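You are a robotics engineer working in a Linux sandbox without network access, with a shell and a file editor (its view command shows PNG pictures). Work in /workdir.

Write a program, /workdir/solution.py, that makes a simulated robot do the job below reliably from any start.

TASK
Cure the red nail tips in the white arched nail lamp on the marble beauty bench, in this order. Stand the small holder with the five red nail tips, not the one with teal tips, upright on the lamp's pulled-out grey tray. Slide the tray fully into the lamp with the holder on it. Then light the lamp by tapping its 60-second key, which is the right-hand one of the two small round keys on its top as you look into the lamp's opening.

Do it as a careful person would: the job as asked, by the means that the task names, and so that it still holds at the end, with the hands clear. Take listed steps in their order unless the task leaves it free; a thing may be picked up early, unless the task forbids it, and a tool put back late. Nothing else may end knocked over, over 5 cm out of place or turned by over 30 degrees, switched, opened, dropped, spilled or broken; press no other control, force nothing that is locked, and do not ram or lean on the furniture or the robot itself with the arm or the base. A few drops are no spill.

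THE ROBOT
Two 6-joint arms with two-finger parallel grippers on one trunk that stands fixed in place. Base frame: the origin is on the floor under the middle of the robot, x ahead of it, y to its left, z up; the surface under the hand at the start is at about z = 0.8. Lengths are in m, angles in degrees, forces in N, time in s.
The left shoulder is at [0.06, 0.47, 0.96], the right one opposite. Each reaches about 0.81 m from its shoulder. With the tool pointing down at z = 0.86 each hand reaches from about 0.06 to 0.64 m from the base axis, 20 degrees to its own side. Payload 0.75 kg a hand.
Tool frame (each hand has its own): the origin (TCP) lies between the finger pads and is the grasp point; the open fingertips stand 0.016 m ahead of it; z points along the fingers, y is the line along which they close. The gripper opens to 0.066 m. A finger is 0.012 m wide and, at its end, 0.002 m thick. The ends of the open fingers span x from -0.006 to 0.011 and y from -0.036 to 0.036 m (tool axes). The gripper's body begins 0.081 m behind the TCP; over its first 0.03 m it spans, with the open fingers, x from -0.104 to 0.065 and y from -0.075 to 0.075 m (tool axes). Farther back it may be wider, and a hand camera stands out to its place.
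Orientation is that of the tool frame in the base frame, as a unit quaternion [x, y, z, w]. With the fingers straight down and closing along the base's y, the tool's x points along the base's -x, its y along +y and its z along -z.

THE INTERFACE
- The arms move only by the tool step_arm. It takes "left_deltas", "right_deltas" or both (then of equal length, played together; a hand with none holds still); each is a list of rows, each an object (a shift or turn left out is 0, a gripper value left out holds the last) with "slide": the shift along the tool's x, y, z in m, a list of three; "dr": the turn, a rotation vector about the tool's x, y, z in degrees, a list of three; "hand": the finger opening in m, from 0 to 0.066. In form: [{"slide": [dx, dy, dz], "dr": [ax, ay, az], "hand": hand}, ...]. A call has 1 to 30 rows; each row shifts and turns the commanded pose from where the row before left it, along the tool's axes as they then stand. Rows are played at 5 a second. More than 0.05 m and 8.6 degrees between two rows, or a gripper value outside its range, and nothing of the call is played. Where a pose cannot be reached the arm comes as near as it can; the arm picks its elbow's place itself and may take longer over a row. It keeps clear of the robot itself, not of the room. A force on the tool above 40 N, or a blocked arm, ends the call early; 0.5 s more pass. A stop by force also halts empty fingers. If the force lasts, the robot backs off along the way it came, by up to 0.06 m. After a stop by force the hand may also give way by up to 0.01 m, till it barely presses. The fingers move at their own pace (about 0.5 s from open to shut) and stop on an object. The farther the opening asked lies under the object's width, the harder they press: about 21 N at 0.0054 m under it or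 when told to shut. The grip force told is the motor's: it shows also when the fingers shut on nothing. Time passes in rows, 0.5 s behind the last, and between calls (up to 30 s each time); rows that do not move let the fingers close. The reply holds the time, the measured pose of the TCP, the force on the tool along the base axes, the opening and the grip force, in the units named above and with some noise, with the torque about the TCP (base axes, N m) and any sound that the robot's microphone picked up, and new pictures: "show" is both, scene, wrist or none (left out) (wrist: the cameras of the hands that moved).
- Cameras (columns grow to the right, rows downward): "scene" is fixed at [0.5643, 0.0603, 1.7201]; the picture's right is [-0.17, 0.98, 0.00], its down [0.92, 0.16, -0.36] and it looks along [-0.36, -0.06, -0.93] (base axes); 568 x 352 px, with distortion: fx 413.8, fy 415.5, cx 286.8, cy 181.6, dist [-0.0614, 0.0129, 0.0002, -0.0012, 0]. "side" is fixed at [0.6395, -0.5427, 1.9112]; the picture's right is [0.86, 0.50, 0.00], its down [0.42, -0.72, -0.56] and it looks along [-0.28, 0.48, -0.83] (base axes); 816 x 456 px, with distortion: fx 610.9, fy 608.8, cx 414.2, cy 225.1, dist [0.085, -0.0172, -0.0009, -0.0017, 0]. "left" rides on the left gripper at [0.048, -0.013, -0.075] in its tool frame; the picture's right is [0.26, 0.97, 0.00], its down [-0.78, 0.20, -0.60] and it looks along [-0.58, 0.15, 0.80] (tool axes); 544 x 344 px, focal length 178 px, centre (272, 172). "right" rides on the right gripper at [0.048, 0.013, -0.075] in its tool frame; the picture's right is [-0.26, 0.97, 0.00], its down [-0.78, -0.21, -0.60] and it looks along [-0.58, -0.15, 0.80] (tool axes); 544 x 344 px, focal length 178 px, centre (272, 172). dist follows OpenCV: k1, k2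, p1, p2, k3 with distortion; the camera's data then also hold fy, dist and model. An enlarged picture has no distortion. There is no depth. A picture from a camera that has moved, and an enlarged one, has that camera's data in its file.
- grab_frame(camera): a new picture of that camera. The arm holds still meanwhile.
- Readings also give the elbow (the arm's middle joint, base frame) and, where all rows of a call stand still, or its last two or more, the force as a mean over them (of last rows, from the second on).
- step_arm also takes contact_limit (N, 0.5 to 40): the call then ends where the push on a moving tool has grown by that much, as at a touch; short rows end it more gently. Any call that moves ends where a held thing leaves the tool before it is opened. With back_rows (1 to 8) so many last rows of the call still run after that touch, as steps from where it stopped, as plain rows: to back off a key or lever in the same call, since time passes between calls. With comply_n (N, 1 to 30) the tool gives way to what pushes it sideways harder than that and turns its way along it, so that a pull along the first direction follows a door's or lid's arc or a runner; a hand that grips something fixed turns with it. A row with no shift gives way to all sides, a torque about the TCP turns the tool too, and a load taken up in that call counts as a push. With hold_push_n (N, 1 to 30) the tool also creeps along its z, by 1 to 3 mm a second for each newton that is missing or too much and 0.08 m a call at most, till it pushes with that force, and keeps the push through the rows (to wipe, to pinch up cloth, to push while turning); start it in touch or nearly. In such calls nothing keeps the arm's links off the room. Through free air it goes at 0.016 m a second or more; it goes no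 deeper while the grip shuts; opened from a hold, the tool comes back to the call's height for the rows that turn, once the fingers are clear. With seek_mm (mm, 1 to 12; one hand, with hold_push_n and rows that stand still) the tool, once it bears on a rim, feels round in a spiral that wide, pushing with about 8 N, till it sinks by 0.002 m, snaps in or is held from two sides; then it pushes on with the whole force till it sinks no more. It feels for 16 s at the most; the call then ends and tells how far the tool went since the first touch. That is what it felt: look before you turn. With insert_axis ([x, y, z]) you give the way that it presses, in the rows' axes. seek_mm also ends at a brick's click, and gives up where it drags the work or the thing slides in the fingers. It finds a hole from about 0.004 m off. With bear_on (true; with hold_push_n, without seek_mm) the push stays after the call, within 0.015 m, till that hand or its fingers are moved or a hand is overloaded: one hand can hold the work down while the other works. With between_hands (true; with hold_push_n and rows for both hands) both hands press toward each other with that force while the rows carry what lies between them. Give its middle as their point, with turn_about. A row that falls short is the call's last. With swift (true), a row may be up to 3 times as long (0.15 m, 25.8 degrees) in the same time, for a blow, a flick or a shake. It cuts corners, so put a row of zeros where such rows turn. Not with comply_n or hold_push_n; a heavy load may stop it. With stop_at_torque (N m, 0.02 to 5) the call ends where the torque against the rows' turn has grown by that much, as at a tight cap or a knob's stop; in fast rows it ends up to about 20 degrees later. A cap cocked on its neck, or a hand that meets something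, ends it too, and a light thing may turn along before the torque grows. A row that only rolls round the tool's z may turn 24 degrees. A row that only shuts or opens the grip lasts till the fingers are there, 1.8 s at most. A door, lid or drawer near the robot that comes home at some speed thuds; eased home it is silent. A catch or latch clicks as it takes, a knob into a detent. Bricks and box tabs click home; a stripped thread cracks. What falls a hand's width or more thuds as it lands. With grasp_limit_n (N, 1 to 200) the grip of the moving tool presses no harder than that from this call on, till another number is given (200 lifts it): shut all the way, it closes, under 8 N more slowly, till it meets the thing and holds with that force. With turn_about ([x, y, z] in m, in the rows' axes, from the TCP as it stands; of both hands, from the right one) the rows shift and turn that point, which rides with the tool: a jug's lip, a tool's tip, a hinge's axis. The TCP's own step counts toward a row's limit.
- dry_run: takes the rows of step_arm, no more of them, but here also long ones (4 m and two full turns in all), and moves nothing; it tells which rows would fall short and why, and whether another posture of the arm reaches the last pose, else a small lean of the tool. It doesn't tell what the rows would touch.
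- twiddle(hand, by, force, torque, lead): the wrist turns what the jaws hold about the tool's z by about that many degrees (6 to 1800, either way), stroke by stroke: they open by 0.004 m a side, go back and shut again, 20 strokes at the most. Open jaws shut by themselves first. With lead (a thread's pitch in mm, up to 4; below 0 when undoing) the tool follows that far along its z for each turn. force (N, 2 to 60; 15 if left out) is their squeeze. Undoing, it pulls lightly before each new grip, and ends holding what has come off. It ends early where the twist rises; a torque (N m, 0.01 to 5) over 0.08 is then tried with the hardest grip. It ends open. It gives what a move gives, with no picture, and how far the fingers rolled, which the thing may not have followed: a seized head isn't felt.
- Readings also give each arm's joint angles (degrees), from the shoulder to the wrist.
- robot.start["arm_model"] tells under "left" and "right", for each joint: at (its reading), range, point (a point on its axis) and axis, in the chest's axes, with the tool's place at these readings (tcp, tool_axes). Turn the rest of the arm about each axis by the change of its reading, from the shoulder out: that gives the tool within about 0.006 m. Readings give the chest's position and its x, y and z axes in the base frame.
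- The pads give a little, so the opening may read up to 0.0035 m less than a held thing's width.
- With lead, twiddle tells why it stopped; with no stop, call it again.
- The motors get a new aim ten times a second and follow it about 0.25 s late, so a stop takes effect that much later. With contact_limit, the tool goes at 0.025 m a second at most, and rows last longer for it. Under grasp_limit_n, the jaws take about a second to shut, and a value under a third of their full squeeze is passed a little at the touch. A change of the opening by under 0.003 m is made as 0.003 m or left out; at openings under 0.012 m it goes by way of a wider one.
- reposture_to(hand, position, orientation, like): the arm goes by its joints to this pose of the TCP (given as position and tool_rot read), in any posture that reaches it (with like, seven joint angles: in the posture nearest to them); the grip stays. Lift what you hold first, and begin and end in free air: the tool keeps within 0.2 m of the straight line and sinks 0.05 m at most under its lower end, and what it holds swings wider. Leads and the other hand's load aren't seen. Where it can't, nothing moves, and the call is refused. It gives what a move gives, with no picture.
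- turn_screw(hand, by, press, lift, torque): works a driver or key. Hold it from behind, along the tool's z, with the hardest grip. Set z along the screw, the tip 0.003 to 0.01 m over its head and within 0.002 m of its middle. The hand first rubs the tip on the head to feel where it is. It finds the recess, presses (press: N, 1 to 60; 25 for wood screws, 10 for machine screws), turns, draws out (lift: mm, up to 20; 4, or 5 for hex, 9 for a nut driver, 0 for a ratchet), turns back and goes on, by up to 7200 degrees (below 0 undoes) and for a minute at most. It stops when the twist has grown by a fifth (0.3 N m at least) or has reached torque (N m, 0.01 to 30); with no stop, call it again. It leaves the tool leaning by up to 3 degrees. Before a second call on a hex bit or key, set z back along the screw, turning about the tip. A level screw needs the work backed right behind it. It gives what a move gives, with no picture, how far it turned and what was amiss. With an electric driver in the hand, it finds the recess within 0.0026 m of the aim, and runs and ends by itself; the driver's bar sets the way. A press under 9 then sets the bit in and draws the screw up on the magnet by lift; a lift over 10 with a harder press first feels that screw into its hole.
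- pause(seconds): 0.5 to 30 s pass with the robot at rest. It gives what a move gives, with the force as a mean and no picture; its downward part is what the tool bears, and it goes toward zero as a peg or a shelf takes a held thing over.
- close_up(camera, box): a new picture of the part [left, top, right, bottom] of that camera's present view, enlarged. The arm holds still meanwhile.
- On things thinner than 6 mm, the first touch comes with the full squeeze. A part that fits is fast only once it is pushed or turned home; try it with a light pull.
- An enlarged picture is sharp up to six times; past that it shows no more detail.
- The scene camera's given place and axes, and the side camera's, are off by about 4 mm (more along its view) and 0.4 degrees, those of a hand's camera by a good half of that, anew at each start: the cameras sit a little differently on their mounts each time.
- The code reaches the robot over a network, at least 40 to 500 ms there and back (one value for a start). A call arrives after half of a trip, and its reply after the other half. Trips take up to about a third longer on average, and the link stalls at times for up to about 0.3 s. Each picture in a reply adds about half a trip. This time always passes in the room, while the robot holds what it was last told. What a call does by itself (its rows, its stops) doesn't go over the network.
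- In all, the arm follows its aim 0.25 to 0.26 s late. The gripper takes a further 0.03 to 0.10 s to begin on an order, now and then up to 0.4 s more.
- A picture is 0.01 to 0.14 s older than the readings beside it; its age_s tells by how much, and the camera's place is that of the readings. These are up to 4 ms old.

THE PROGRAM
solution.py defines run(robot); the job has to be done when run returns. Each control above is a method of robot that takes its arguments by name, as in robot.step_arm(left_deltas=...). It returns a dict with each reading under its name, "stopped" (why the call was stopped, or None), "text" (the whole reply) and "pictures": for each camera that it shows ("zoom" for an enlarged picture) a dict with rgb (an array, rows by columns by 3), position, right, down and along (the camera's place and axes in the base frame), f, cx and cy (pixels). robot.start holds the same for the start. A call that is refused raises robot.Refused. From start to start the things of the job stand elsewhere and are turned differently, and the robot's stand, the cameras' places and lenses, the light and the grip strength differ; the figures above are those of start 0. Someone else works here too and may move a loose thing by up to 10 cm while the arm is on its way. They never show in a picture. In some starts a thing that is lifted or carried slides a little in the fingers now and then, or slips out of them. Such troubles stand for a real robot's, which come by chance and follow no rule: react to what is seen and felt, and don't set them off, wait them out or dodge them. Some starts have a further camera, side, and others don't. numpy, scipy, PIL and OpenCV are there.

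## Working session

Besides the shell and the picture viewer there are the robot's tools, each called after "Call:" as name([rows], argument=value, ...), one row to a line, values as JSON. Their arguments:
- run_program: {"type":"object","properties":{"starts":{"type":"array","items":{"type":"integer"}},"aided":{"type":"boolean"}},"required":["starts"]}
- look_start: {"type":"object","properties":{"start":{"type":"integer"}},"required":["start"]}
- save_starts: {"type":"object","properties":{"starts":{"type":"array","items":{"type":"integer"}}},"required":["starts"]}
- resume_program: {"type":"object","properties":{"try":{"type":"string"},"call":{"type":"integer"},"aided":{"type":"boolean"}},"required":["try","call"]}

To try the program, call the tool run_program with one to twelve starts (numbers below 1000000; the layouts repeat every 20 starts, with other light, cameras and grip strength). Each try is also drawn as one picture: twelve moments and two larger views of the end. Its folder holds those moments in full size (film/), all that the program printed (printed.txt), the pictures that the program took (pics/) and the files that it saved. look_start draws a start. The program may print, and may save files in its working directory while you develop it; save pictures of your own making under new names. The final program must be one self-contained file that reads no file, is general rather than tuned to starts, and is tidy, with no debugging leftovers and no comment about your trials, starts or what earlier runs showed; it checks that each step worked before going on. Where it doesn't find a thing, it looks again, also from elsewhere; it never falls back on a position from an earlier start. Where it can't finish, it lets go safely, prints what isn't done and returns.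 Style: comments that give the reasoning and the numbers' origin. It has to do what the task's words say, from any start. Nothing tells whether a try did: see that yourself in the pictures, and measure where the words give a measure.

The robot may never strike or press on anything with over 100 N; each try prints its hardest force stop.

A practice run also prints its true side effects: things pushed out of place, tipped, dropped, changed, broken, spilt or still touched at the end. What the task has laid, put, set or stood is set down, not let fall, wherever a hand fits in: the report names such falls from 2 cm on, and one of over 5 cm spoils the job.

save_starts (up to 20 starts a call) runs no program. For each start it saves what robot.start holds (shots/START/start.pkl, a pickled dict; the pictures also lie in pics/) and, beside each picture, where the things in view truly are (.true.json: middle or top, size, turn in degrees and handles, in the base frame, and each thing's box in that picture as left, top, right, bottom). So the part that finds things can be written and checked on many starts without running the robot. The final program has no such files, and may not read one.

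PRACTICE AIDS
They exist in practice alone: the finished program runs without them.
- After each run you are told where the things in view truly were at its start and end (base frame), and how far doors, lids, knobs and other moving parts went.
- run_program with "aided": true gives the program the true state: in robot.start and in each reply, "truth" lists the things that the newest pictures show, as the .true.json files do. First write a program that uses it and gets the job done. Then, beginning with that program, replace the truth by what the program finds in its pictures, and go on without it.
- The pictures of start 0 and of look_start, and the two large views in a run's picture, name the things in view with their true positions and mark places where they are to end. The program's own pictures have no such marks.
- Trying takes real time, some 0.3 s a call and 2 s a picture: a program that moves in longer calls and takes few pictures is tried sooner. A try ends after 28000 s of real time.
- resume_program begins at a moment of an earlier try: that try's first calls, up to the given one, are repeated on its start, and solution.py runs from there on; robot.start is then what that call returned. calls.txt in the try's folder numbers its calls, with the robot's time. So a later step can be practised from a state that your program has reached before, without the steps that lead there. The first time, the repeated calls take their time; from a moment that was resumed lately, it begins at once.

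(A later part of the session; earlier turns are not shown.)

Call:
run_program(starts=[1000,1001,1002,1003,1004,1005,1006,1007,1008,1009])

```text
start 1000: the program ran to its end; ended at 176 s after 124 calls; force stops 0; side effects: none; picture: runs/017_start1000/film.png
truly, at the start (base frame, m): nail tip stand middle [0.281, 0.061, 0.812], turned -45.0 degrees; nail lamp tray inside top [0.425, -0.01, 0.809], turned -90.0 degrees; nail lamp tray middle [0.424, -0.01, 0.808], slid to 0.115 (shut 0.0, open 0.115); nail lamp sixty second button middle [0.53, -0.028, 0.901], slid to -0.0 (shut 0.0, open 0.003); nail tip stand middle [0.326, -0.07, 0.812], turned -90.0 degrees; wax warmer power switch middle [0.455, -0.25, 0.855], turned to -7.0 degrees (shut -7.0, open 7.0); wax pot middle [0.34, -0.29, 0.851], turned -90.0 degrees; nail lamp thirty second button middle [0.53, 0.008, 0.901], slid to -0.0 (shut 0.0, open 0.003); wax warmer heat dial middle [0.429, -0.32, 0.824], turned to 0.0 degrees (shut 0.0, open 90.0); ultraviolet steriliser start button middle [0.458, 0.21, 0.846], slid to -0.0 (shut 0.0, open 0.003); hair slide middle [0.29, 0.29, 0.806], turned -90.0 degrees; face brush middle [0.36, 0.29, 0.807], turned -90.0 degrees; nail lamp middle [0.567, -0.01, 0.851], turned -90.0 degrees; wax warmer middle [0.535, -0.29, 0.842], turned -90.0 degrees; ultraviolet steriliser lid middle [0.539, 0.29, 0.866], turned to -0.0 degrees (shut 0.0, open 100.0); ultraviolet steriliser middle [0.521, 0.29, 0.829], turned -90.0 degrees
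truly, at the end (base frame, m): nail tip stand middle [0.532, -0.013, 0.821], turned -106.0 degrees; nail lamp tray inside top [0.542, -0.009, 0.809], turned -91.0 degrees; nail lamp tray middle [0.541, -0.009, 0.808], slid to 0.0 (shut 0.0, open 0.115); nail lamp sixty second button middle [0.532, -0.027, 0.901], slid to -0.0 (shut 0.0, open 0.003); cosmetics fridge power switch middle [0.415, 0.54, 1.097], turned to 7.0 degrees (shut -7.0, open 7.0); wax pot middle [0.34, -0.29, 0.851], turned -90.0 degrees; hair slide middle [0.29, 0.29, 0.806], turned -90.0 degrees; face brush middle [0.36, 0.29, 0.807], turned -90.0 degrees; wax warmer heat dial middle [0.429, -0.32, 0.824], turned to 0.0 degrees (shut 0.0, open 90.0); wax warmer power switch middle [0.455, -0.25, 0.855], turned to -7.0 degrees (shut -7.0, open 7.0); heated roller middle [0.33, -0.56, 0.833], turned -90.0 degrees; cosmetics fridge door middle [0.405, 0.609, 0.94], turned to 0.0 degrees (shut 0.0, open 110.0); ultraviolet steriliser start button middle [0.458, 0.21, 0.846], slid to -0.0 (shut 0.0, open 0.003); gel eye mask middle [0.3, 0.59, 0.806], turned -90.0 degrees; ultraviolet steriliser middle [0.521, 0.29, 0.829], turned -90.0 degrees; ultraviolet steriliser lid middle [0.539, 0.29, 0.866], turned to -0.0 degrees (shut 0.0, open 100.0)
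truly, parts that move: nail lamp tray slides from 0 (shut) to 115 (open) mm: 115 at the start, -0 to 115 on the way, 0 at the end; nail lamp sixty second button slides from 0 (shut) to 3 (open) mm: -0 at the start, -0 to 3 on the way, -0 at the end; wax warmer power switch turns from -7 (shut) to 7 (open) degrees: -7 at the start, -7 to -7 on the way, -7 at the end; nail lamp thirty second button slides from 0 (shut) to 3 (open) mm: -0 at the start, -0 to -0 on the way, -0 at the end; wax warmer heat dial turns from 0 (shut) to 90 (open) degrees: 0 at the start, 0 to 0 on the way, 0 at the end; ultraviolet steriliser start button slides from 0 (shut) to 3 (open) mm: -0 at the start, -0 to -0 on the way, -0 at the end; ultraviolet steriliser lid turns from 0 (shut) to 100 (open) degrees: -0 at the start, -0 to -0 on the way, -0 at the end; cosmetics fridge power switch turns from -7 (shut) to 7 (open) degrees: 7 at the start, 7 to 7 on the way, 7 at the end
SOUND 116 heard: click

start 1001: the program ran to its end; ended at 222 s after 140 calls; force stops 0; side effects: none; picture: runs/017_start1001/film.png
truly, at the start (base frame, m): nail tip stand middle [0.313, -0.025, 0.812], turned 95.0 degrees; nail lamp tray inside top [0.425, -0.06, 0.809], turned -90.0 degrees; nail lamp tray middle [0.424, -0.06, 0.808], slid to 0.115 (shut 0.0, open 0.115); nail lamp sixty second button middle [0.53, -0.078, 0.901], slid to -0.0 (shut 0.0, open 0.003); nail tip stand middle [0.235, -0.12, 0.812], turned -90.0 degrees; wax warmer power switch middle [0.455, -0.3, 0.855], turned to -7.0 degrees (shut -7.0, open 7.0); nail lamp thirty second button middle [0.53, -0.042, 0.901], slid to -0.0 (shut 0.0, open 0.003); wax pot middle [0.34, -0.34, 0.851], turned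 -90.0 degrees; ultraviolet steriliser start button middle [0.458, 0.16, 0.846], slid to -0.0 (shut 0.0, open 0.003); hair slide middle [0.29, 0.24, 0.806], turned -90.0 degrees; wax warmer heat dial middle [0.429, -0.37, 0.824], turned to 0.0 degrees (shut 0.0, open 90.0); nail lamp middle [0.567, -0.06, 0.851], turned -90.0 degrees; face brush middle [0.36, 0.24, 0.807], turned -90.0 degrees; wax warmer middle [0.535, -0.34, 0.842], turned -90.0 degrees; ultraviolet steriliser lid middle [0.539, 0.24, 0.866], turned to -0.0 degrees (shut 0.0, open 100.0); ultraviolet steriliser middle [0.521, 0.24, 0.829], turned -90.0 degrees
truly, at the end (base frame, m): nail tip stand middle [0.53, -0.065, 0.821], turned 73.0 degrees; nail lamp tray inside top [0.541, -0.063, 0.809], turned -91.0 degrees; nail lamp tray middle [0.541, -0.063, 0.808], slid to 0.0 (shut 0.0, open 0.115); nail lamp sixty second button middle [0.531, -0.081, 0.901], slid to -0.0 (shut 0.0, open 0.003); wax pot middle [0.34, -0.34, 0.851], turned -90.0 degrees; hair slide middle [0.29, 0.24, 0.806], turned -90.0 degrees; cosmetics fridge door middle [0.405, 0.559, 0.94], turned to 0.0 degrees (shut 0.0, open 110.0); face brush middle [0.36, 0.24, 0.807], turned -90.0 degrees; wax warmer power switch middle [0.455, -0.3, 0.855], turned to -7.0 degrees (shut -7.0, open 7.0); wax warmer heat dial middle [0.429, -0.37, 0.824], turned to 0.0 degrees (shut 0.0, open 90.0); gel eye mask middle [0.3, 0.54, 0.806], turned -90.0 degrees; nail tip stand middle [0.235, -0.12, 0.812], turned -90.0 degrees; heated roller middle [0.33, -0.61, 0.833], turned -90.0 degrees; ultraviolet steriliser start button middle [0.458, 0.16, 0.846], slid to -0.0 (shut 0.0, open 0.003); wax warmer middle [0.535, -0.34, 0.842], turned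 -90.0 degrees; ultraviolet steriliser middle [0.521, 0.24, 0.829], turned -90.0 degrees
truly, parts that move: nail lamp tray slides from 0 (shut) to 115 (open) mm: 115 at the start, -0 to 115 on the way, 0 at the end; nail lamp sixty second button slides from 0 (shut) to 3 (open) mm: -0 at the start, -0 to 2 on the way, -0 at the end; wax warmer power switch turns from -7 (shut) to 7 (open) degrees: -7 at the start, -7 to -7 on the way, -7 at the end; nail lamp thirty second button slides from 0 (shut) to 3 (open) mm: -0 at the start, -0 to -0 on the way, -0 at the end; ultraviolet steriliser start button slides from 0 (shut) to 3 (open) mm: -0 at the start, -0 to -0 on the way, -0 at the end; wax warmer heat dial turns from 0 (shut) to 90 (open) degrees: 0 at the start, 0 to 0 on the way, 0 at the end; ultraviolet steriliser lid turns from 0 (shut) to 100 (open) degrees: -0 at the start, -0 to -0 on the way, -0 at the end; cosmetics fridge door turns from 0 (shut) to 110 (open) degrees: 0 at the start, 0 to 0 on the way, 0 at the end
Looking again: the holder is not where it was.
SOUND 132 heard: click

start 1002: the program ran to its end; ended at 164 s after 128 calls; force stops 0; side effects: none; picture: runs/017_start1002/film.png
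truly, at the start (base frame, m): nail tip stand middle [0.397, 0.092, 0.812], turned -5.0 degrees; nail lamp tray inside top [0.425, -0.01, 0.809], turned -90.0 degrees; nail lamp tray middle [0.424, -0.01, 0.808], slid to 0.115 (shut 0.0, open 0.115); nail lamp sixty second button middle [0.53, -0.028, 0.901], slid to -0.0 (shut 0.0, open 0.003); ultraviolet steriliser start button middle [0.458, 0.21, 0.846], slid to -0.0 (shut 0.0, open 0.003); nail tip stand middle [0.29, 0.061, 0.812], turned -90.0 degrees; nail lamp thirty second button middle [0.53, 0.008, 0.901], slid to -0.0 (shut 0.0, open 0.003); face brush middle [0.36, 0.29, 0.807], turned -90.0 degrees; hair slide middle [0.29, 0.29, 0.806], turned -90.0 degrees; ultraviolet steriliser lid middle [0.539, 0.29, 0.866], turned to -0.0 degrees (shut 0.0, open 100.0); wax pot middle [0.34, -0.29, 0.851], turned -90.0 degrees; ultraviolet steriliser middle [0.521, 0.29, 0.829], turned -90.0 degrees; wax warmer power switch middle [0.455, -0.25, 0.855], turned to -7.0 degrees (shut -7.0, open 7.0); nail lamp middle [0.567, -0.01, 0.851], turned -90.0 degrees; wax warmer heat dial middle [0.43, -0.32, 0.824], turned to 0.0 degrees (shut 0.0, open 90.0); wax warmer middle [0.535, -0.29, 0.842], turned -90.0 degrees
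truly, at the end (base frame, m): nail tip stand middle [0.528, -0.006, 0.821], turned -75.0 degrees; nail lamp tray inside top [0.54, -0.009, 0.809], turned -90.0 degrees; nail lamp tray middle [0.54, -0.009, 0.808], slid to 0.0 (shut 0.0, open 0.115); nail lamp sixty second button middle [0.53, -0.027, 0.901], slid to -0.0 (shut 0.0, open 0.003); cosmetics fridge power switch middle [0.415, 0.54, 1.097], turned to 7.0 degrees (shut -7.0, open 7.0); wax pot middle [0.34, -0.29, 0.851], turned -90.0 degrees; hair slide middle [0.29, 0.29, 0.806], turned -90.0 degrees; face brush middle [0.36, 0.29, 0.807], turned -90.0 degrees; wax warmer heat dial middle [0.43, -0.32, 0.824], turned to 0.0 degrees (shut 0.0, open 90.0); heated roller middle [0.33, -0.56, 0.833], turned -90.0 degrees; wax warmer power switch middle [0.455, -0.25, 0.855], turned to -7.0 degrees (shut -7.0, open 7.0); cosmetics fridge door middle [0.405, 0.609, 0.94], turned to 0.0 degrees (shut 0.0, open 110.0); ultraviolet steriliser start button middle [0.458, 0.21, 0.846], slid to -0.0 (shut 0.0, open 0.003); gel eye mask middle [0.3, 0.59, 0.806], turned -90.0 degrees; ultraviolet steriliser middle [0.521, 0.29, 0.829], turned -90.0 degrees; ultraviolet steriliser lid middle [0.539, 0.29, 0.866], turned to -0.0 degrees (shut 0.0, open 100.0)
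truly, parts that move: nail lamp tray slides from 0 (shut) to 115 (open) mm: 115 at the start, -0 to 115 on the way, 0 at the end; nail lamp sixty second button slides from 0 (shut) to 3 (open) mm: -0 at the start, -0 to 3 on the way, -0 at the end; ultraviolet steriliser start button slides from 0 (shut) to 3 (open) mm: -0 at the start, -0 to -0 on the way, -0 at the end; nail lamp thirty second button slides from 0 (shut) to 3 (open) mm: -0 at the start, -0 to -0 on the way, -0 at the end; ultraviolet steriliser lid turns from 0 (shut) to 100 (open) degrees: -0 at the start, -0 to -0 on the way, -0 at the end; wax warmer power switch turns from -7 (shut) to 7 (open) degrees: -7 at the start, -7 to -7 on the way, -7 at the end; wax warmer heat dial turns from 0 (shut) to 90 (open) degrees: 0 at the start, 0 to 0 on the way, 0 at the end; cosmetics fridge power switch turns from -7 (shut) to 7 (open) degrees: 7 at the start, 7 to 7 on the way, 7 at the end
SOUND 120 heard: click

start 1003: the program ran to its end; ended at 225 s after 140 calls; force stops 0; side effects: none; picture: runs/017_start1003/film.png
truly, at the start (base frame, m): nail tip stand middle [0.337, 0.159, 0.812], turned -19.0 degrees; nail lamp tray inside top [0.425, -0.01, 0.809], turned -90.0 degrees; nail lamp tray middle [0.424, -0.01, 0.808], slid to 0.115 (shut 0.0, open 0.115); nail lamp sixty second button middle [0.53, -0.028, 0.901], slid to -0.0 (shut 0.0, open 0.003); ultraviolet steriliser start button middle [0.458, 0.21, 0.846], slid to -0.0 (shut 0.0, open 0.003); nail tip stand middle [0.29, 0.054, 0.812], turned -90.0 degrees; face brush middle [0.36, 0.29, 0.807], turned -90.0 degrees; hair slide middle [0.29, 0.29, 0.806], turned -90.0 degrees; nail lamp thirty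 second button middle [0.53, 0.008, 0.901], slid to -0.0 (shut 0.0, open 0.003); ultraviolet steriliser lid middle [0.539, 0.29, 0.866], turned to -0.0 degrees (shut 0.0, open 100.0); ultraviolet steriliser middle [0.521, 0.29, 0.829], turned -90.0 degrees; wax pot middle [0.34, -0.29, 0.851], turned -90.0 degrees; wax warmer power switch middle [0.455, -0.25, 0.855], turned to -7.0 degrees (shut -7.0, open 7.0); nail lamp middle [0.567, -0.01, 0.851], turned -90.0 degrees; wax warmer heat dial middle [0.43, -0.32, 0.824], turned to 0.0 degrees (shut 0.0, open 90.0); cosmetics fridge power switch middle [0.415, 0.54, 1.097], turned to 7.0 degrees (shut -7.0, open 7.0)
truly, at the end (base frame, m): nail tip stand middle [0.532, -0.008, 0.821], turned -76.0 degrees; nail lamp tray inside top [0.543, -0.01, 0.809], turned -92.0 degrees; nail lamp tray middle [0.542, -0.01, 0.808], slid to 0.0 (shut 0.0, open 0.115); nail lamp sixty second button middle [0.532, -0.028, 0.901], slid to -0.0 (shut 0.0, open 0.003); cosmetics fridge power switch middle [0.415, 0.54, 1.097], turned to 7.0 degrees (shut -7.0, open 7.0); wax pot middle [0.34, -0.29, 0.851], turned -90.0 degrees; hair slide middle [0.29, 0.29, 0.806], turned -90.0 degrees; face brush middle [0.36, 0.29, 0.807], turned -90.0 degrees; wax warmer heat dial middle [0.43, -0.32, 0.824], turned to 0.0 degrees (shut 0.0, open 90.0); heated roller middle [0.33, -0.56, 0.833], turned -90.0 degrees; cosmetics fridge door middle [0.405, 0.609, 0.94], turned to 0.0 degrees (shut 0.0, open 110.0); wax warmer power switch middle [0.455, -0.25, 0.855], turned to -7.0 degrees (shut -7.0, open 7.0); ultraviolet steriliser start button middle [0.459, 0.21, 0.847], slid to -0.0 (shut 0.0, open 0.003); gel eye mask middle [0.3, 0.59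, 0.806], turned -90.0 degrees; ultraviolet steriliser middle [0.522, 0.29, 0.829], turned -90.0 degrees; ultraviolet steriliser lid middle [0.539, 0.29, 0.866], turned to -0.0 degrees (shut 0.0, open 100.0)
truly, parts that move: nail lamp tray slides from 0 (shut) to 115 (open) mm: 115 at the start, -0 to 115 on the way, 0 at the end; nail lamp sixty second button slides from 0 (shut) to 3 (open) mm: -0 at the start, -0 to 2.3 on the way, -0 at the end; ultraviolet steriliser start button slides from 0 (shut) to 3 (open) mm: -0 at the start, -0 to -0 on the way, -0 at the end; nail lamp thirty second button slides from 0 (shut) to 3 (open) mm: -0 at the start, -0 to -0 on the way, -0 at the end; ultraviolet steriliser lid turns from 0 (shut) to 100 (open) degrees: -0 at the start, -0 to -0 on the way, -0 at the end; wax warmer power switch turns from -7 (shut) to 7 (open) degrees: -7 at the start, -7 to -7 on the way, -7 at the end; wax warmer heat dial turns from 0 (shut) to 90 (open) degrees: 0 at the start, 0 to 0 on the way, 0 at the end; cosmetics fridge power switch turns from -7 (shut) to 7 (open) degrees: 7 at the start, 7 to 7 on the way, 7 at the end
Looking again: the holder is not where it was.
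SOUND 131 heard: click

start 1004: the program ran to its end; ended at 184 s after 131 calls; force stops 0; side effects: none; picture: runs/017_start1004/film.png
truly, at the start (base frame, m): nail tip stand middle [0.267, 0.142, 0.812], turned 109.0 degrees; nail lamp tray inside top [0.425, -0.01, 0.809], turned -90.0 degrees; nail lamp tray middle [0.424, -0.01, 0.808], slid to 0.115 (shut 0.0, open 0.115); nail lamp sixty second button middle [0.53, -0.028, 0.901], slid to -0.0 (shut 0.0, open 0.003); ultraviolet steriliser start button middle [0.458, 0.21, 0.846], slid to -0.0 (shut 0.0, open 0.003); nail tip stand middle [0.29, 0.021, 0.812], turned -90.0 degrees; hair slide middle [0.29, 0.29, 0.806], turned -90.0 degrees; face brush middle [0.36, 0.29, 0.807], turned -90.0 degrees; nail lamp thirty second button middle [0.53, 0.008, 0.901], slid to -0.0 (shut 0.0, open 0.003); wax pot middle [0.34, -0.29, 0.851], turned -90.0 degrees; wax warmer power switch middle [0.455, -0.25, 0.855], turned to -7.0 degrees (shut -7.0, open 7.0); ultraviolet steriliser lid middle [0.539, 0.29, 0.866], turned to -0.0 degrees (shut 0.0, open 100.0); ultraviolet steriliser middle [0.521, 0.29, 0.829], turned -90.0 degrees; nail lamp middle [0.567, -0.01, 0.851], turned -90.0 degrees; wax warmer heat dial middle [0.429, -0.32, 0.824], turned to 0.0 degrees (shut 0.0, open 90.0); wax warmer middle [0.535, -0.29, 0.842], turned -90.0 degrees
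truly, at the end (base frame, m): nail tip stand middle [0.534, -0.007, 0.821], turned 104.0 degrees; nail lamp tray inside top [0.542, -0.009, 0.809], turned -91.0 degrees; nail lamp tray middle [0.542, -0.009, 0.808], slid to 0.0 (shut 0.0, open 0.115); nail lamp sixty second button middle [0.532, -0.027, 0.901], slid to -0.0 (shut 0.0, open 0.003); cosmetics fridge power switch middle [0.415, 0.54, 1.097], turned to 7.0 degrees (shut -7.0, open 7.0); wax pot middle [0.34, -0.29, 0.851], turned -90.0 degrees; hair slide middle [0.29, 0.29, 0.806], turned -90.0 degrees; face brush middle [0.36, 0.29, 0.807], turned -90.0 degrees; wax warmer heat dial middle [0.429, -0.32, 0.824], turned to 0.0 degrees (shut 0.0, open 90.0); wax warmer power switch middle [0.455, -0.25, 0.855], turned to -7.0 degrees (shut -7.0, open 7.0); cosmetics fridge door middle [0.405, 0.609, 0.94], turned to 0.0 degrees (shut 0.0, open 110.0); heated roller middle [0.33, -0.56, 0.833], turned -90.0 degrees; ultraviolet steriliser start button middle [0.458, 0.21, 0.846], slid to -0.0 (shut 0.0, open 0.003); gel eye mask middle [0.3, 0.59, 0.806], turned -90.0 degrees; ultraviolet steriliser middle [0.521, 0.29, 0.829], turned -90.0 degrees; ultraviolet steriliser lid middle [0.539, 0.29, 0.866], turned to -0.0 degrees (shut 0.0, open 100.0)
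truly, parts that move: nail lamp tray slides from 0 (shut) to 115 (open) mm: 115 at the start, -0 to 115 on the way, 0 at the end; nail lamp sixty second button slides from 0 (shut) to 3 (open) mm: -0 at the start, -0 to 2.8 on the way, -0 at the end; ultraviolet steriliser start button slides from 0 (shut) to 3 (open) mm: -0 at the start, -0 to -0 on the way, -0 at the end; nail lamp thirty second button slides from 0 (shut) to 3 (open) mm: -0 at the start, -0 to -0 on the way, -0 at the end; wax warmer power switch turns from -7 (shut) to 7 (open) degrees: -7 at the start, -7 to -7 on the way, -7 at the end; ultraviolet steriliser lid turns from 0 (shut) to 100 (open) degrees: -0 at the start, -0 to -0 on the way, -0 at the end; wax warmer heat dial turns from 0 (shut) to 90 (open) degrees: 0 at the start, 0 to 0 on the way, 0 at the end; cosmetics fridge power switch turns from -7 (shut) to 7 (open) degrees: 7 at the start, 7 to 7 on the way, 7 at the end
SOUND 89 heard: thud
SOUND 122 heard: click

start 1005: the program ran to its end; ended at 244 s after 171 calls; force stops 0; side effects: none; picture: runs/017_start1005/film.png
truly, at the start (base frame, m): nail tip stand middle [0.322, 0.141, 0.812], turned -68.0 degrees; nail lamp tray inside top [0.475, -0.01, 0.809], turned -90.0 degrees; nail lamp tray middle [0.474, -0.01, 0.808], slid to 0.115 (shut 0.0, open 0.115); nail lamp sixty second button middle [0.58, -0.028, 0.901], slid to -0.0 (shut 0.0, open 0.003); nail tip stand middle [0.34, 0.004, 0.812], turned -90.0 degrees; ultraviolet steriliser start button middle [0.508, 0.21, 0.846], slid to -0.0 (shut 0.0, open 0.003); hair slide middle [0.34, 0.29, 0.806], turned -90.0 degrees; face brush middle [0.41, 0.29, 0.807], turned -90.0 degrees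; nail lamp thirty second button middle [0.58, 0.008, 0.901], slid to -0.0 (shut 0.0, open 0.003); wax pot middle [0.39, -0.29, 0.851], turned -90.0 degrees; wax warmer power switch middle [0.505, -0.25, 0.855], turned to -7.0 degrees (shut -7.0, open 7.0); ultraviolet steriliser lid middle [0.589, 0.29, 0.866], turned to -0.0 degrees (shut 0.0, open 100.0); ultraviolet steriliser middle [0.571, 0.29, 0.829], turned -90.0 degrees; nail lamp middle [0.617, -0.01, 0.851], turned -90.0 degrees; wax warmer heat dial middle [0.48, -0.32, 0.824], turned to 0.0 degrees (shut 0.0, open 90.0); cosmetics fridge power switch middle [0.465, 0.54, 1.097], turned to 7.0 degrees (shut -7.0, open 7.0)
truly, at the end (base frame, m): nail tip stand middle [0.583, -0.006, 0.821], turned -75.0 degrees; nail lamp tray inside top [0.592, -0.01, 0.809], turned -89.0 degrees; nail lamp tray middle [0.591, -0.01, 0.808], slid to 0.0 (shut 0.0, open 0.115); nail lamp sixty second button middle [0.582, -0.028, 0.901], slid to -0.0 (shut 0.0, open 0.003); hair slide middle [0.34, 0.29, 0.806], turned -90.0 degrees; wax pot middle [0.39, -0.29, 0.851], turned -90.0 degrees; cosmetics fridge power switch middle [0.465, 0.54, 1.097], turned to 7.0 degrees (shut -7.0, open 7.0); face brush middle [0.41, 0.29, 0.807], turned -90.0 degrees; heated roller middle [0.38, -0.56, 0.833], turned -90.0 degrees; wax warmer heat dial middle [0.48, -0.32, 0.824], turned to 0.0 degrees (shut 0.0, open 90.0); cosmetics fridge door middle [0.455, 0.609, 0.94], turned to 0.0 degrees (shut 0.0, open 110.0); wax warmer power switch middle [0.505, -0.25, 0.855], turned to -7.0 degrees (shut -7.0, open 7.0); gel eye mask middle [0.35, 0.59, 0.806], turned -90.0 degrees; ultraviolet steriliser start button middle [0.508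, 0.21, 0.846], slid to -0.0 (shut 0.0, open 0.003); ultraviolet steriliser middle [0.571, 0.29, 0.829], turned -90.0 degrees; ultraviolet steriliser lid middle [0.589, 0.29, 0.866], turned to -0.0 degrees (shut 0.0, open 100.0)
truly, parts that move: nail lamp tray slides from 0 (shut) to 115 (open) mm: 115 at the start, -0 to 115 on the way, 0 at the end; nail lamp sixty second button slides from 0 (shut) to 3 (open) mm: -0 at the start, -0 to 2.8 on the way, -0 at the end; ultraviolet steriliser start button slides from 0 (shut) to 3 (open) mm: -0 at the start, -0 to -0 on the way, -0 at the end; nail lamp thirty second button slides from 0 (shut) to 3 (open) mm: -0 at the start, -0 to -0 on the way, -0 at the end; wax warmer power switch turns from -7 (shut) to 7 (open) degrees: -7 at the start, -7 to -7 on the way, -7 at the end; ultraviolet steriliser lid turns from 0 (shut) to 100 (open) degrees: -0 at the start, -0 to -0 on the way, -0 at the end; wax warmer heat dial turns from 0 (shut) to 90 (open) degrees: 0 at the start, 0 to 0 on the way, 0 at the end; cosmetics fridge power switch turns from -7 (shut) to 7 (open) degrees: 7 at the start, 7 to 7 on the way, 7 at the end
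Looking again: the holder is not where it was.
Looking again: the left arm was stopped (stopped in row 10 (left hand): the held thing left the tool; the commanded pose is now the measured one).
SOUND 162 heard: click

start 1006: the program ran to its end; ended at 224 s after 130 calls; force stops 0; side effects: none; picture: runs/017_start1006/film.png
truly, at the start (base frame, m): nail tip stand middle [0.265, 0.182, 0.812], turned -50.0 degrees; nail lamp tray inside top [0.425, -0.01, 0.809], turned -90.0 degrees; nail lamp tray middle [0.424, -0.01, 0.808], slid to 0.115 (shut 0.0, open 0.115); nail lamp sixty second button middle [0.53, -0.028, 0.901], slid to -0.0 (shut 0.0, open 0.003); ultraviolet steriliser start button middle [0.458, 0.21, 0.846], slid to -0.0 (shut 0.0, open 0.003); nail tip stand middle [0.29, 0.032, 0.812], turned -90.0 degrees; hair slide middle [0.29, 0.29, 0.806], turned -90.0 degrees; face brush middle [0.36, 0.29, 0.807], turned -90.0 degrees; wax pot middle [0.34, -0.29, 0.851], turned -90.0 degrees; nail lamp thirty second button middle [0.53, 0.008, 0.901], slid to -0.0 (shut 0.0, open 0.003); wax warmer power switch middle [0.455, -0.25, 0.855], turned to -7.0 degrees (shut -7.0, open 7.0); ultraviolet steriliser lid middle [0.539, 0.29, 0.866], turned to -0.0 degrees (shut 0.0, open 100.0); ultraviolet steriliser middle [0.521, 0.29, 0.829], turned -90.0 degrees; wax warmer heat dial middle [0.429, -0.32, 0.824], turned to 0.0 degrees (shut 0.0, open 90.0); nail lamp middle [0.567, -0.01, 0.851], turned -90.0 degrees; wax warmer middle [0.535, -0.29, 0.842], turned -90.0 degrees
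truly, at the end (base frame, m): nail tip stand middle [0.531, -0.003, 0.821], turned -76.0 degrees; nail lamp tray inside top [0.542, -0.009, 0.809], turned -91.0 degrees; nail lamp tray middle [0.541, -0.009, 0.808], slid to 0.0 (shut 0.0, open 0.115); nail lamp sixty second button middle [0.531, -0.026, 0.901], slid to -0.0 (shut 0.0, open 0.003); cosmetics fridge power switch middle [0.415, 0.54, 1.097], turned to 7.0 degrees (shut -7.0, open 7.0); wax pot middle [0.34, -0.29, 0.851], turned -90.0 degrees; hair slide middle [0.29, 0.29, 0.806], turned -90.0 degrees; face brush middle [0.36, 0.29, 0.807], turned -90.0 degrees; wax warmer heat dial middle [0.429, -0.32, 0.824], turned to 0.0 degrees (shut 0.0, open 90.0); heated roller middle [0.33, -0.56, 0.833], turned -90.0 degrees; wax warmer power switch middle [0.455, -0.25, 0.855], turned to -7.0 degrees (shut -7.0, open 7.0); cosmetics fridge door middle [0.405, 0.609, 0.94], turned to 0.0 degrees (shut 0.0, open 110.0); ultraviolet steriliser start button middle [0.458, 0.21, 0.846], slid to -0.0 (shut 0.0, open 0.003); gel eye mask middle [0.3, 0.59, 0.806], turned -90.0 degrees; cream pot cap middle [0.53, 0.57, 1.022], turned -90.0 degrees; cream pot middle [0.53, 0.57, 1.002], turned -90.0 degrees
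truly, parts that move: nail lamp tray slides from 0 (shut) to 115 (open) mm: 115 at the start, -0 to 115 on the way, 0 at the end; nail lamp sixty second button slides from 0 (shut) to 3 (open) mm: -0 at the start, -0 to 1.9 on the way, -0 at the end; ultraviolet steriliser start button slides from 0 (shut) to 3 (open) mm: -0 at the start, -0 to -0 on the way, -0 at the end; nail lamp thirty second button slides from 0 (shut) to 3 (open) mm: -0 at the start, -0 to -0 on the way, -0 at the end; wax warmer power switch turns from -7 (shut) to 7 (open) degrees: -7 at the start, -7 to -7 on the way, -7 at the end; ultraviolet steriliser lid turns from 0 (shut) to 100 (open) degrees: -0 at the start, -0 to -0 on the way, -0 at the end; wax warmer heat dial turns from 0 (shut) to 90 (open) degrees: 0 at the start, 0 to 0 on the way, 0 at the end; cosmetics fridge power switch turns from -7 (shut) to 7 (open) degrees: 7 at the start, 7 to 7 on the way, 7 at the end
SOUND 89 heard: thud
SOUND 122 heard: click

start 1007: the program ran to its end; ended at 173 s after 130 calls; force stops 0; side effects: none; picture: runs/017_start1007/film.png
truly, at the start (base frame, m): nail tip stand middle [0.306, 0.07, 0.812], turned 162.0 degrees; nail lamp tray inside top [0.425, -0.01, 0.809], turned -90.0 degrees; nail lamp tray middle [0.424, -0.01, 0.808], slid to 0.115 (shut 0.0, open 0.115); nail lamp sixty second button middle [0.53, -0.028, 0.901], slid to -0.0 (shut 0.0, open 0.003); nail tip stand middle [0.29, -0.152, 0.812], turned -90.0 degrees; wax pot middle [0.34, -0.29, 0.851], turned -90.0 degrees; wax warmer power switch middle [0.455, -0.25, 0.855], turned to -7.0 degrees (shut -7.0, open 7.0); wax warmer heat dial middle [0.43, -0.32, 0.824], turned to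 0.0 degrees (shut 0.0, open 90.0); ultraviolet steriliser start button middle [0.458, 0.21, 0.846], slid to -0.0 (shut 0.0, open 0.003); nail lamp thirty second button middle [0.53, 0.008, 0.901], slid to -0.0 (shut 0.0, open 0.003); hair slide middle [0.29, 0.29, 0.806], turned -90.0 degrees; face brush middle [0.36, 0.29, 0.807], turned -90.0 degrees; wax warmer middle [0.535, -0.29, 0.842], turned -90.0 degrees; nail lamp middle [0.567, -0.01, 0.851], turned -90.0 degrees; ultraviolet steriliser lid middle [0.539, 0.29, 0.866], turned to -0.0 degrees (shut 0.0, open 100.0); ultraviolet steriliser middle [0.521, 0.29, 0.829], turned -90.0 degrees
truly, at the end (base frame, m): nail tip stand middle [0.53, -0.007, 0.821], turned 105.0 degrees; nail lamp tray inside top [0.541, -0.009, 0.809], turned -90.0 degrees; nail lamp tray middle [0.541, -0.009, 0.808], slid to 0.0 (shut 0.0, open 0.115); nail lamp sixty second button middle [0.531, -0.027, 0.901], slid to -0.0 (shut 0.0, open 0.003); cosmetics fridge power switch middle [0.415, 0.54, 1.097], turned to 7.0 degrees (shut -7.0, open 7.0); wax pot middle [0.34, -0.29, 0.851], turned -90.0 degrees; hair slide middle [0.29, 0.29, 0.806], turned -90.0 degrees; face brush middle [0.36, 0.29, 0.807], turned -90.0 degrees; wax warmer heat dial middle [0.43, -0.32, 0.824], turned to 0.0 degrees (shut 0.0, open 90.0); nail tip stand middle [0.29, -0.152, 0.812], turned -90.0 degrees; heated roller middle [0.33, -0.56, 0.833], turned -90.0 degrees; wax warmer power switch middle [0.455, -0.25, 0.855], turned to -7.0 degrees (shut -7.0, open 7.0); cosmetics fridge door middle [0.405, 0.609, 0.94], turned to 0.0 degrees (shut 0.0, open 110.0); ultraviolet steriliser start button middle [0.458, 0.21, 0.846], slid to -0.0 (shut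 0.0, open 0.003); gel eye mask middle [0.3, 0.59, 0.806], turned -90.0 degrees; ultraviolet steriliser middle [0.521, 0.29, 0.829], turned -90.0 degrees
truly, parts that move: nail lamp tray slides from 0 (shut) to 115 (open) mm: 115 at the start, -0 to 115 on the way, 0 at the end; nail lamp sixty second button slides from 0 (shut) to 3 (open) mm: -0 at the start, -0 to 2.4 on the way, -0 at the end; wax warmer power switch turns from -7 (shut) to 7 (open) degrees: -7 at the start, -7 to -7 on the way, -7 at the end; wax warmer heat dial turns from 0 (shut) to 90 (open) degrees: 0 at the start, 0 to 0 on the way, 0 at the end; ultraviolet steriliser start button slides from 0 (shut) to 3 (open) mm: -0 at the start, -0 to -0 on the way, -0 at the end; nail lamp thirty second button slides from 0 (shut) to 3 (open) mm: -0 at the start, -0 to -0 on the way, -0 at the end; ultraviolet steriliser lid turns from 0 (shut) to 100 (open) degrees: -0 at the start, -0 to -0 on the way, -0 at the end; cosmetics fridge power switch turns from -7 (shut) to 7 (open) degrees: 7 at the start, 7 to 7 on the way, 7 at the end
SOUND 122 heard: click

start 1008: the program ran to its end; ended at 214 s after 138 calls; force stops 0; side effects: none; picture: runs/017_start1008/film.png
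truly, at the start (base frame, m): nail tip stand middle [0.398, 0.15, 0.812], turned 14.0 degrees; nail lamp tray inside top [0.425, 0.04, 0.809], turned -90.0 degrees; nail lamp tray middle [0.424, 0.04, 0.808], slid to 0.115 (shut 0.0, open 0.115); nail lamp sixty second button middle [0.53, 0.022, 0.901], slid to -0.0 (shut 0.0, open 0.003); nail tip stand middle [0.29, 0.015, 0.812], turned -90.0 degrees; wax pot middle [0.34, -0.24, 0.851], turned -90.0 degrees; wax warmer power switch middle [0.455, -0.2, 0.855], turned to -7.0 degrees (shut -7.0, open 7.0); ultraviolet steriliser start button middle [0.458, 0.26, 0.846], slid to -0.0 (shut 0.0, open 0.003); nail lamp thirty second button middle [0.53, 0.058, 0.901], slid to -0.0 (shut 0.0, open 0.003); hair slide middle [0.29, 0.34, 0.806], turned -90.0 degrees; wax warmer heat dial middle [0.429, -0.27, 0.824], turned to 0.0 degrees (shut 0.0, open 90.0); face brush middle [0.36, 0.34, 0.807], turned -90.0 degrees; ultraviolet steriliser lid middle [0.539, 0.34, 0.866], turned to -0.0 degrees (shut 0.0, open 100.0); wax warmer middle [0.535, -0.24, 0.842], turned -90.0 degrees; nail lamp middle [0.567, 0.04, 0.851], turned -90.0 degrees; ultraviolet steriliser middle [0.521, 0.34, 0.829], turned -90.0 degrees
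truly, at the end (base frame, m): nail tip stand middle [0.527, 0.042, 0.821], turned -75.0 degrees; nail lamp tray inside top [0.541, 0.039, 0.809], turned -90.0 degrees; nail lamp tray middle [0.54, 0.039, 0.808], slid to 0.0 (shut 0.0, open 0.115); nail lamp sixty second button middle [0.531, 0.021, 0.901], slid to -0.0 (shut 0.0, open 0.003); hair slide middle [0.29, 0.34, 0.806], turned -90.0 degrees; wax pot middle [0.34, -0.24, 0.851], turned -90.0 degrees; face brush middle [0.36, 0.34, 0.807], turned -90.0 degrees; heated roller middle [0.33, -0.51, 0.833], turned -90.0 degrees; wax warmer heat dial middle [0.429, -0.27, 0.824], turned to 0.0 degrees (shut 0.0, open 90.0); ultraviolet steriliser start button middle [0.458, 0.26, 0.846], slid to -0.0 (shut 0.0, open 0.003); wax warmer power switch middle [0.455, -0.2, 0.855], turned to -7.0 degrees (shut -7.0, open 7.0); cosmetics fridge door middle [0.405, 0.659, 0.94], turned to 0.0 degrees (shut 0.0, open 110.0); ultraviolet steriliser middle [0.521, 0.34, 0.829], turned -90.0 degrees; ultraviolet steriliser lid middle [0.539, 0.34, 0.866], turned to -0.0 degrees (shut 0.0, open 100.0); gel eye mask middle [0.3, 0.64, 0.806], turned -90.0 degrees; heated roller middle [0.55, -0.45, 0.873], turned -90.0 degrees
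truly, parts that move: nail lamp tray slides from 0 (shut) to 115 (open) mm: 115 at the start, -0 to 115 on the way, 0 at the end; nail lamp sixty second button slides from 0 (shut) to 3 (open) mm: -0 at the start, -0 to 2.1 on the way, -0 at the end; wax warmer power switch turns from -7 (shut) to 7 (open) degrees: -7 at the start, -7 to -7 on the way, -7 at the end; ultraviolet steriliser start button slides from 0 (shut) to 3 (open) mm: -0 at the start, -0 to -0 on the way, -0 at the end; nail lamp thirty second button slides from 0 (shut) to 3 (open) mm: -0 at the start, -0 to -0 on the way, -0 at the end; wax warmer heat dial turns from 0 (shut) to 90 (open) degrees: 0 at the start, 0 to 0 on the way, 0 at the end; ultraviolet steriliser lid turns from 0 (shut) to 100 (open) degrees: -0 at the start, -0 to -0 on the way, -0 at the end; cosmetics fridge door turns from 0 (shut) to 110 (open) degrees: 0 at the start, 0 to 0 on the way, 0 at the end
Looking again: the holder is not where it was.
SOUND 129 heard: click

start 1009: the program ran to its end; ended at 206 s after 127 calls; force stops 0; side effects: none; picture: runs/017_start1009/film.png
truly, at the start (base frame, m): nail tip stand middle [0.378, 0.045, 0.812], turned 170.0 degrees; nail lamp tray inside top [0.475, -0.06, 0.809], turned -90.0 degrees; nail lamp tray middle [0.474, -0.06, 0.808], slid to 0.115 (shut 0.0, open 0.115); nail lamp sixty second button middle [0.58, -0.078, 0.901], slid to -0.0 (shut 0.0, open 0.003); nail tip stand middle [0.286, -0.12, 0.812], turned -90.0 degrees; hair slide middle [0.34, 0.24, 0.806], turned -90.0 degrees; wax pot middle [0.39, -0.34, 0.851], turned -90.0 degrees; wax warmer power switch middle [0.505, -0.3, 0.855], turned to -7.0 degrees (shut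 -7.0, open 7.0); nail lamp thirty second button middle [0.58, -0.042, 0.901], slid to -0.0 (shut 0.0, open 0.003); ultraviolet steriliser start button middle [0.508, 0.16, 0.846], slid to -0.0 (shut 0.0, open 0.003); face brush middle [0.41, 0.24, 0.807], turned -90.0 degrees; wax warmer heat dial middle [0.48, -0.37, 0.824], turned to 0.0 degrees (shut 0.0, open 90.0); nail lamp middle [0.617, -0.06, 0.851], turned -90.0 degrees; ultraviolet steriliser middle [0.571, 0.24, 0.829], turned -90.0 degrees; wax warmer middle [0.585, -0.34, 0.842], turned -90.0 degrees; ultraviolet steriliser lid middle [0.589, 0.24, 0.866], turned to -0.0 degrees (shut 0.0, open 100.0)
truly, at the end (base frame, m): nail tip stand middle [0.584, -0.059, 0.821], turned 104.0 degrees; nail lamp tray inside top [0.594, -0.057, 0.809], turned -91.0 degrees; nail lamp tray middle [0.594, -0.057, 0.808], slid to 0.0 (shut 0.0, open 0.115); nail lamp sixty second button middle [0.584, -0.075, 0.901], slid to -0.0 (shut 0.0, open 0.003); wax pot middle [0.39, -0.34, 0.851], turned -90.0 degrees; hair slide middle [0.34, 0.24, 0.806], turned -90.0 degrees; cosmetics fridge door middle [0.455, 0.559, 0.94], turned to 0.0 degrees (shut 0.0, open 110.0); face brush middle [0.41, 0.24, 0.807], turned -90.0 degrees; nail tip stand middle [0.286, -0.12, 0.812], turned -90.0 degrees; gel eye mask middle [0.35, 0.54, 0.806], turned -90.0 degrees; wax warmer heat dial middle [0.48, -0.37, 0.824], turned to 0.0 degrees (shut 0.0, open 90.0); wax warmer power switch middle [0.505, -0.3, 0.855], turned to -7.0 degrees (shut -7.0, open 7.0); heated roller middle [0.38, -0.61, 0.833], turned -90.0 degrees; ultraviolet steriliser start button middle [0.508, 0.16, 0.846], slid to -0.0 (shut 0.0, open 0.003); ultraviolet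 steriliser middle [0.571, 0.24, 0.829], turned -90.0 degrees; wax warmer middle [0.585, -0.34, 0.842], turned -90.0 degrees
truly, parts that move: nail lamp tray slides from 0 (shut) to 115 (open) mm: 115 at the start, -0 to 115 on the way, 0 at the end; nail lamp sixty second button slides from 0 (shut) to 3 (open) mm: -0 at the start, -0 to 2.2 on the way, -0 at the end; wax warmer power switch turns from -7 (shut) to 7 (open) degrees: -7 at the start, -7 to -7 on the way, -7 at the end; nail lamp thirty second button slides from 0 (shut) to 3 (open) mm: -0 at the start, -0 to -0 on the way, -0 at the end; ultraviolet steriliser start button slides from 0 (shut) to 3 (open) mm: -0 at the start, -0 to -0 on the way, -0 at the end; wax warmer heat dial turns from 0 (shut) to 90 (open) degrees: 0 at the start, 0 to 0 on the way, 0 at the end; ultraviolet steriliser lid turns from 0 (shut) to 100 (open) degrees: -0 at the start, -0 to -0 on the way, -0 at the end; cosmetics fridge door turns from 0 (shut) to 110 (open) degrees: 0 at the start, 0 to 0 on the way, 0 at the end
SOUND 118 heard: click
```

```bash
cd /workdir && sed -n 1,62p runs/017_start1003/debug.txt | grep -v "fit#" | cut -c1-170; for s in 1004 1006; do grep -B3 -A2 "thud" runs/017_start$s/debug.txt | cut -c1-150; done
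```

```text
SURVEY t 1.8 3.9 slide -1.4 lamp [537.9 -11.9 800. ] 0.1 red [343.2 158.3 800. ] -19.2 teal [296.   52.6 800. ] -89.8
PLAN 1.99 left tilt 20 [-2.  0. 20.] 0.05 goal -75
    mv c11 l t17.9 to [307.9 -12.3 950. ] miss [ 0.3 -1.8  1.5] F [-10.0, 24.1, -6.1] el 54 wr 86 gap 0.0661 
    mv c13 l t20.8 to [347.8  37.7 920. ] miss [-0.3  1.2 -0.9] F [11.6, -20.2, 0.8] el 80 wr 61 gap 0.0661 
    mv c15 l t24.4 to [407.7  57.9 920. ] miss [-1.2  1.1 -0.9] F [-15.5, 15.3, -3.7] el 70 wr 67 gap 0.0661 
    mv c18 l t31.1 to [315.7 167.8 883.6] miss [-0.6  1.2 -1.5] F [2.3, -1.9, 7.8] el 119 wr 41 gap 0.0499 
    mv c19 l t32.3 to [322.2 165.6 864.8] miss [ 0.9 -1.7  0.5] F [1.5, -3.5, 7.4] el 121 wr 37 gap 0.0499 
Looking again: the holder is not where it was.
    mv c21 l t35.0 to [322.4 167.9 973.7] miss [ 0.8  0.5 -2.6] F [1.3, 0.0, -9.8] el 109 wr 57 gap 0.0499 
SURVEY t 36.8 3.9 slide -1.4 lamp [537.9 -11.9 800. ] 0.1 red [431.5 139.  800. ] -18.8 teal [295.9  52.6 800. ] -89.8
PLAN 1.81 left tilt 20 [-2.  0. 20.] 0.05 goal -75
    mv c31 l t51.6 to [404.  148.3 883.6] miss [0.6 0.8 0.7] F [2.1, -2.0, 6.5] el 103 wr 43 gap 0.0499 
    mv c32 l t52.8 to [410.5 146.1 864.8] miss [ 0.9 -1.1  0.7] F [1.6, -3.3, 5.9] el 104 wr 40 gap 0.0499 
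    mv c34 l t54.6 to [414.8 143.  842.7] miss [-1.8  0.   0.1] F [-10.0, 11.6, 1.2] el 103 wr 38 gap 0.0499 
    mv c36 l t56.2 to [417.5 142.  834.4] miss [-0.6  1.4 -1.3] F [-8.4, 8.4, 3.2] el 103 wr 37 gap 0.0499 
    mv c37 l t58.1 to [424.5 139.7 813.7] miss [0.9 1.  0.8] F [-10.7, 9.7, 3.3] el 102 wr 34 gap 0.0499 
    mv c39 l t60.3 to [427.2 138.8 804.9] miss [ 0.6  0.1 -1. ] F [-12.9, 10.3, 5.0] el 102 wr 34 gap 0.0499 
    mv c40 l t61.6 to [428.2 138.5 802.1] miss [ 0.7  1.  -0.7] F [-12.2, 9.9, 5.5] el 101 wr 33 gap 0.0499 
    mv c43 l t65.7 to [430.2 136.3 843.5] miss [-0.9 -1.1  1.5] F [-1.4, 1.2, -10.2] el 100 wr 39 gap 0.031 
    mv c45 l t69.7 to [420.6  -8.5 843.5] miss [ 0.5 -0.9  2.2] F [-14.1, 16.7, -0.4] el 68 wr 52 gap 0.031 
    mv c47 l t71.9 to [420.6  -8.3 826.6] miss [ 1.6 -0.5  0.7] F [3.8, -3.2, 5.2] el 69 wr 51 gap 0.031 
    mv c49 l t74.0 to [420.6  -8.3 816.6] miss [ 1.6 -0.1 -0.1] F [4.8, -3.8, 4.7] el 69 wr 49 gap 0.031 
    mv c51 l t76.1 to [420.6  -8.3 809.6] miss [ 0.9  0.8 -2.4] F [-0.2, 0.9, 7.6] el 70 wr 48 gap 0.031 
    mv c53 l t79.7 to [415.8   8.1 856.4] miss [-0.   0.3  0.1] F [15.1, -17.7, -3.7] el 73 wr 51 gap 0.0481 
LOAD_TRAY t 79.7 3.9 slide -1.4 lamp [537.9 -11.9 800. ] 0.1 red [428.2 138.5 798.4] -18.6 teal [295.9  52.6 800. ] -89.8
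    mv c54 l t81.7 to [415.8   7.8 973.7] miss [-1.9 -2.8 -3.5] F [-0.9, 0.4, -8.3] el 59 wr 70 gap 0.0481 
    push 85.7 dragged [-0.2 -0.1  0. ] [9.2, 3.1, 22.6]
    mv c88 l t124.1 to [459.5  11.5 805.5] miss [ 0.2  0.4 -0.7] F [-15.7, 13.4, 4.4] el 74 wr 40 gap 0.0 
    push 103.4 dragged [-0.2 -0.1  0. ] [9.0, 3.6, 23.4]
SOUND 89 heard: thud
    mv c89 l t128.1 to [474.7  11.6 805.6] miss [4.1 1.6 2.1] F [-20.8, 18.0, 4.1] el 72 wr 38 gap 0.0 
    push 114.7 dragged [-0.1 -0.7 -0.4] [7.9, 2.2, 23.8]
    push 89.4 dragged [ 0.3  0.3 -0.2] [-3.4, -6.4, 28.8]
    mv c88 l t152.2 to [462.6  14.  806.3] miss [ 0.2 -0.1 -0.2] F [-15.2, 14.8, 4.6] el 73 wr 40 gap 0.0 
    push 107.0 dragged [ 0.4  0.2 -0.2] [-3.4, -7.1, 28.6]
SOUND 89 heard: thud
    mv c89 l t155.9 to [474.7  14.  806.4] miss [4.4 4.2 2.7] F [-21.8, 20.2, 3.5] el 71 wr 39 gap 0.0 
    push 114.9 dragged [ 0.9  0.5 -0.2] [2.4, -1.6, 26.7]
```

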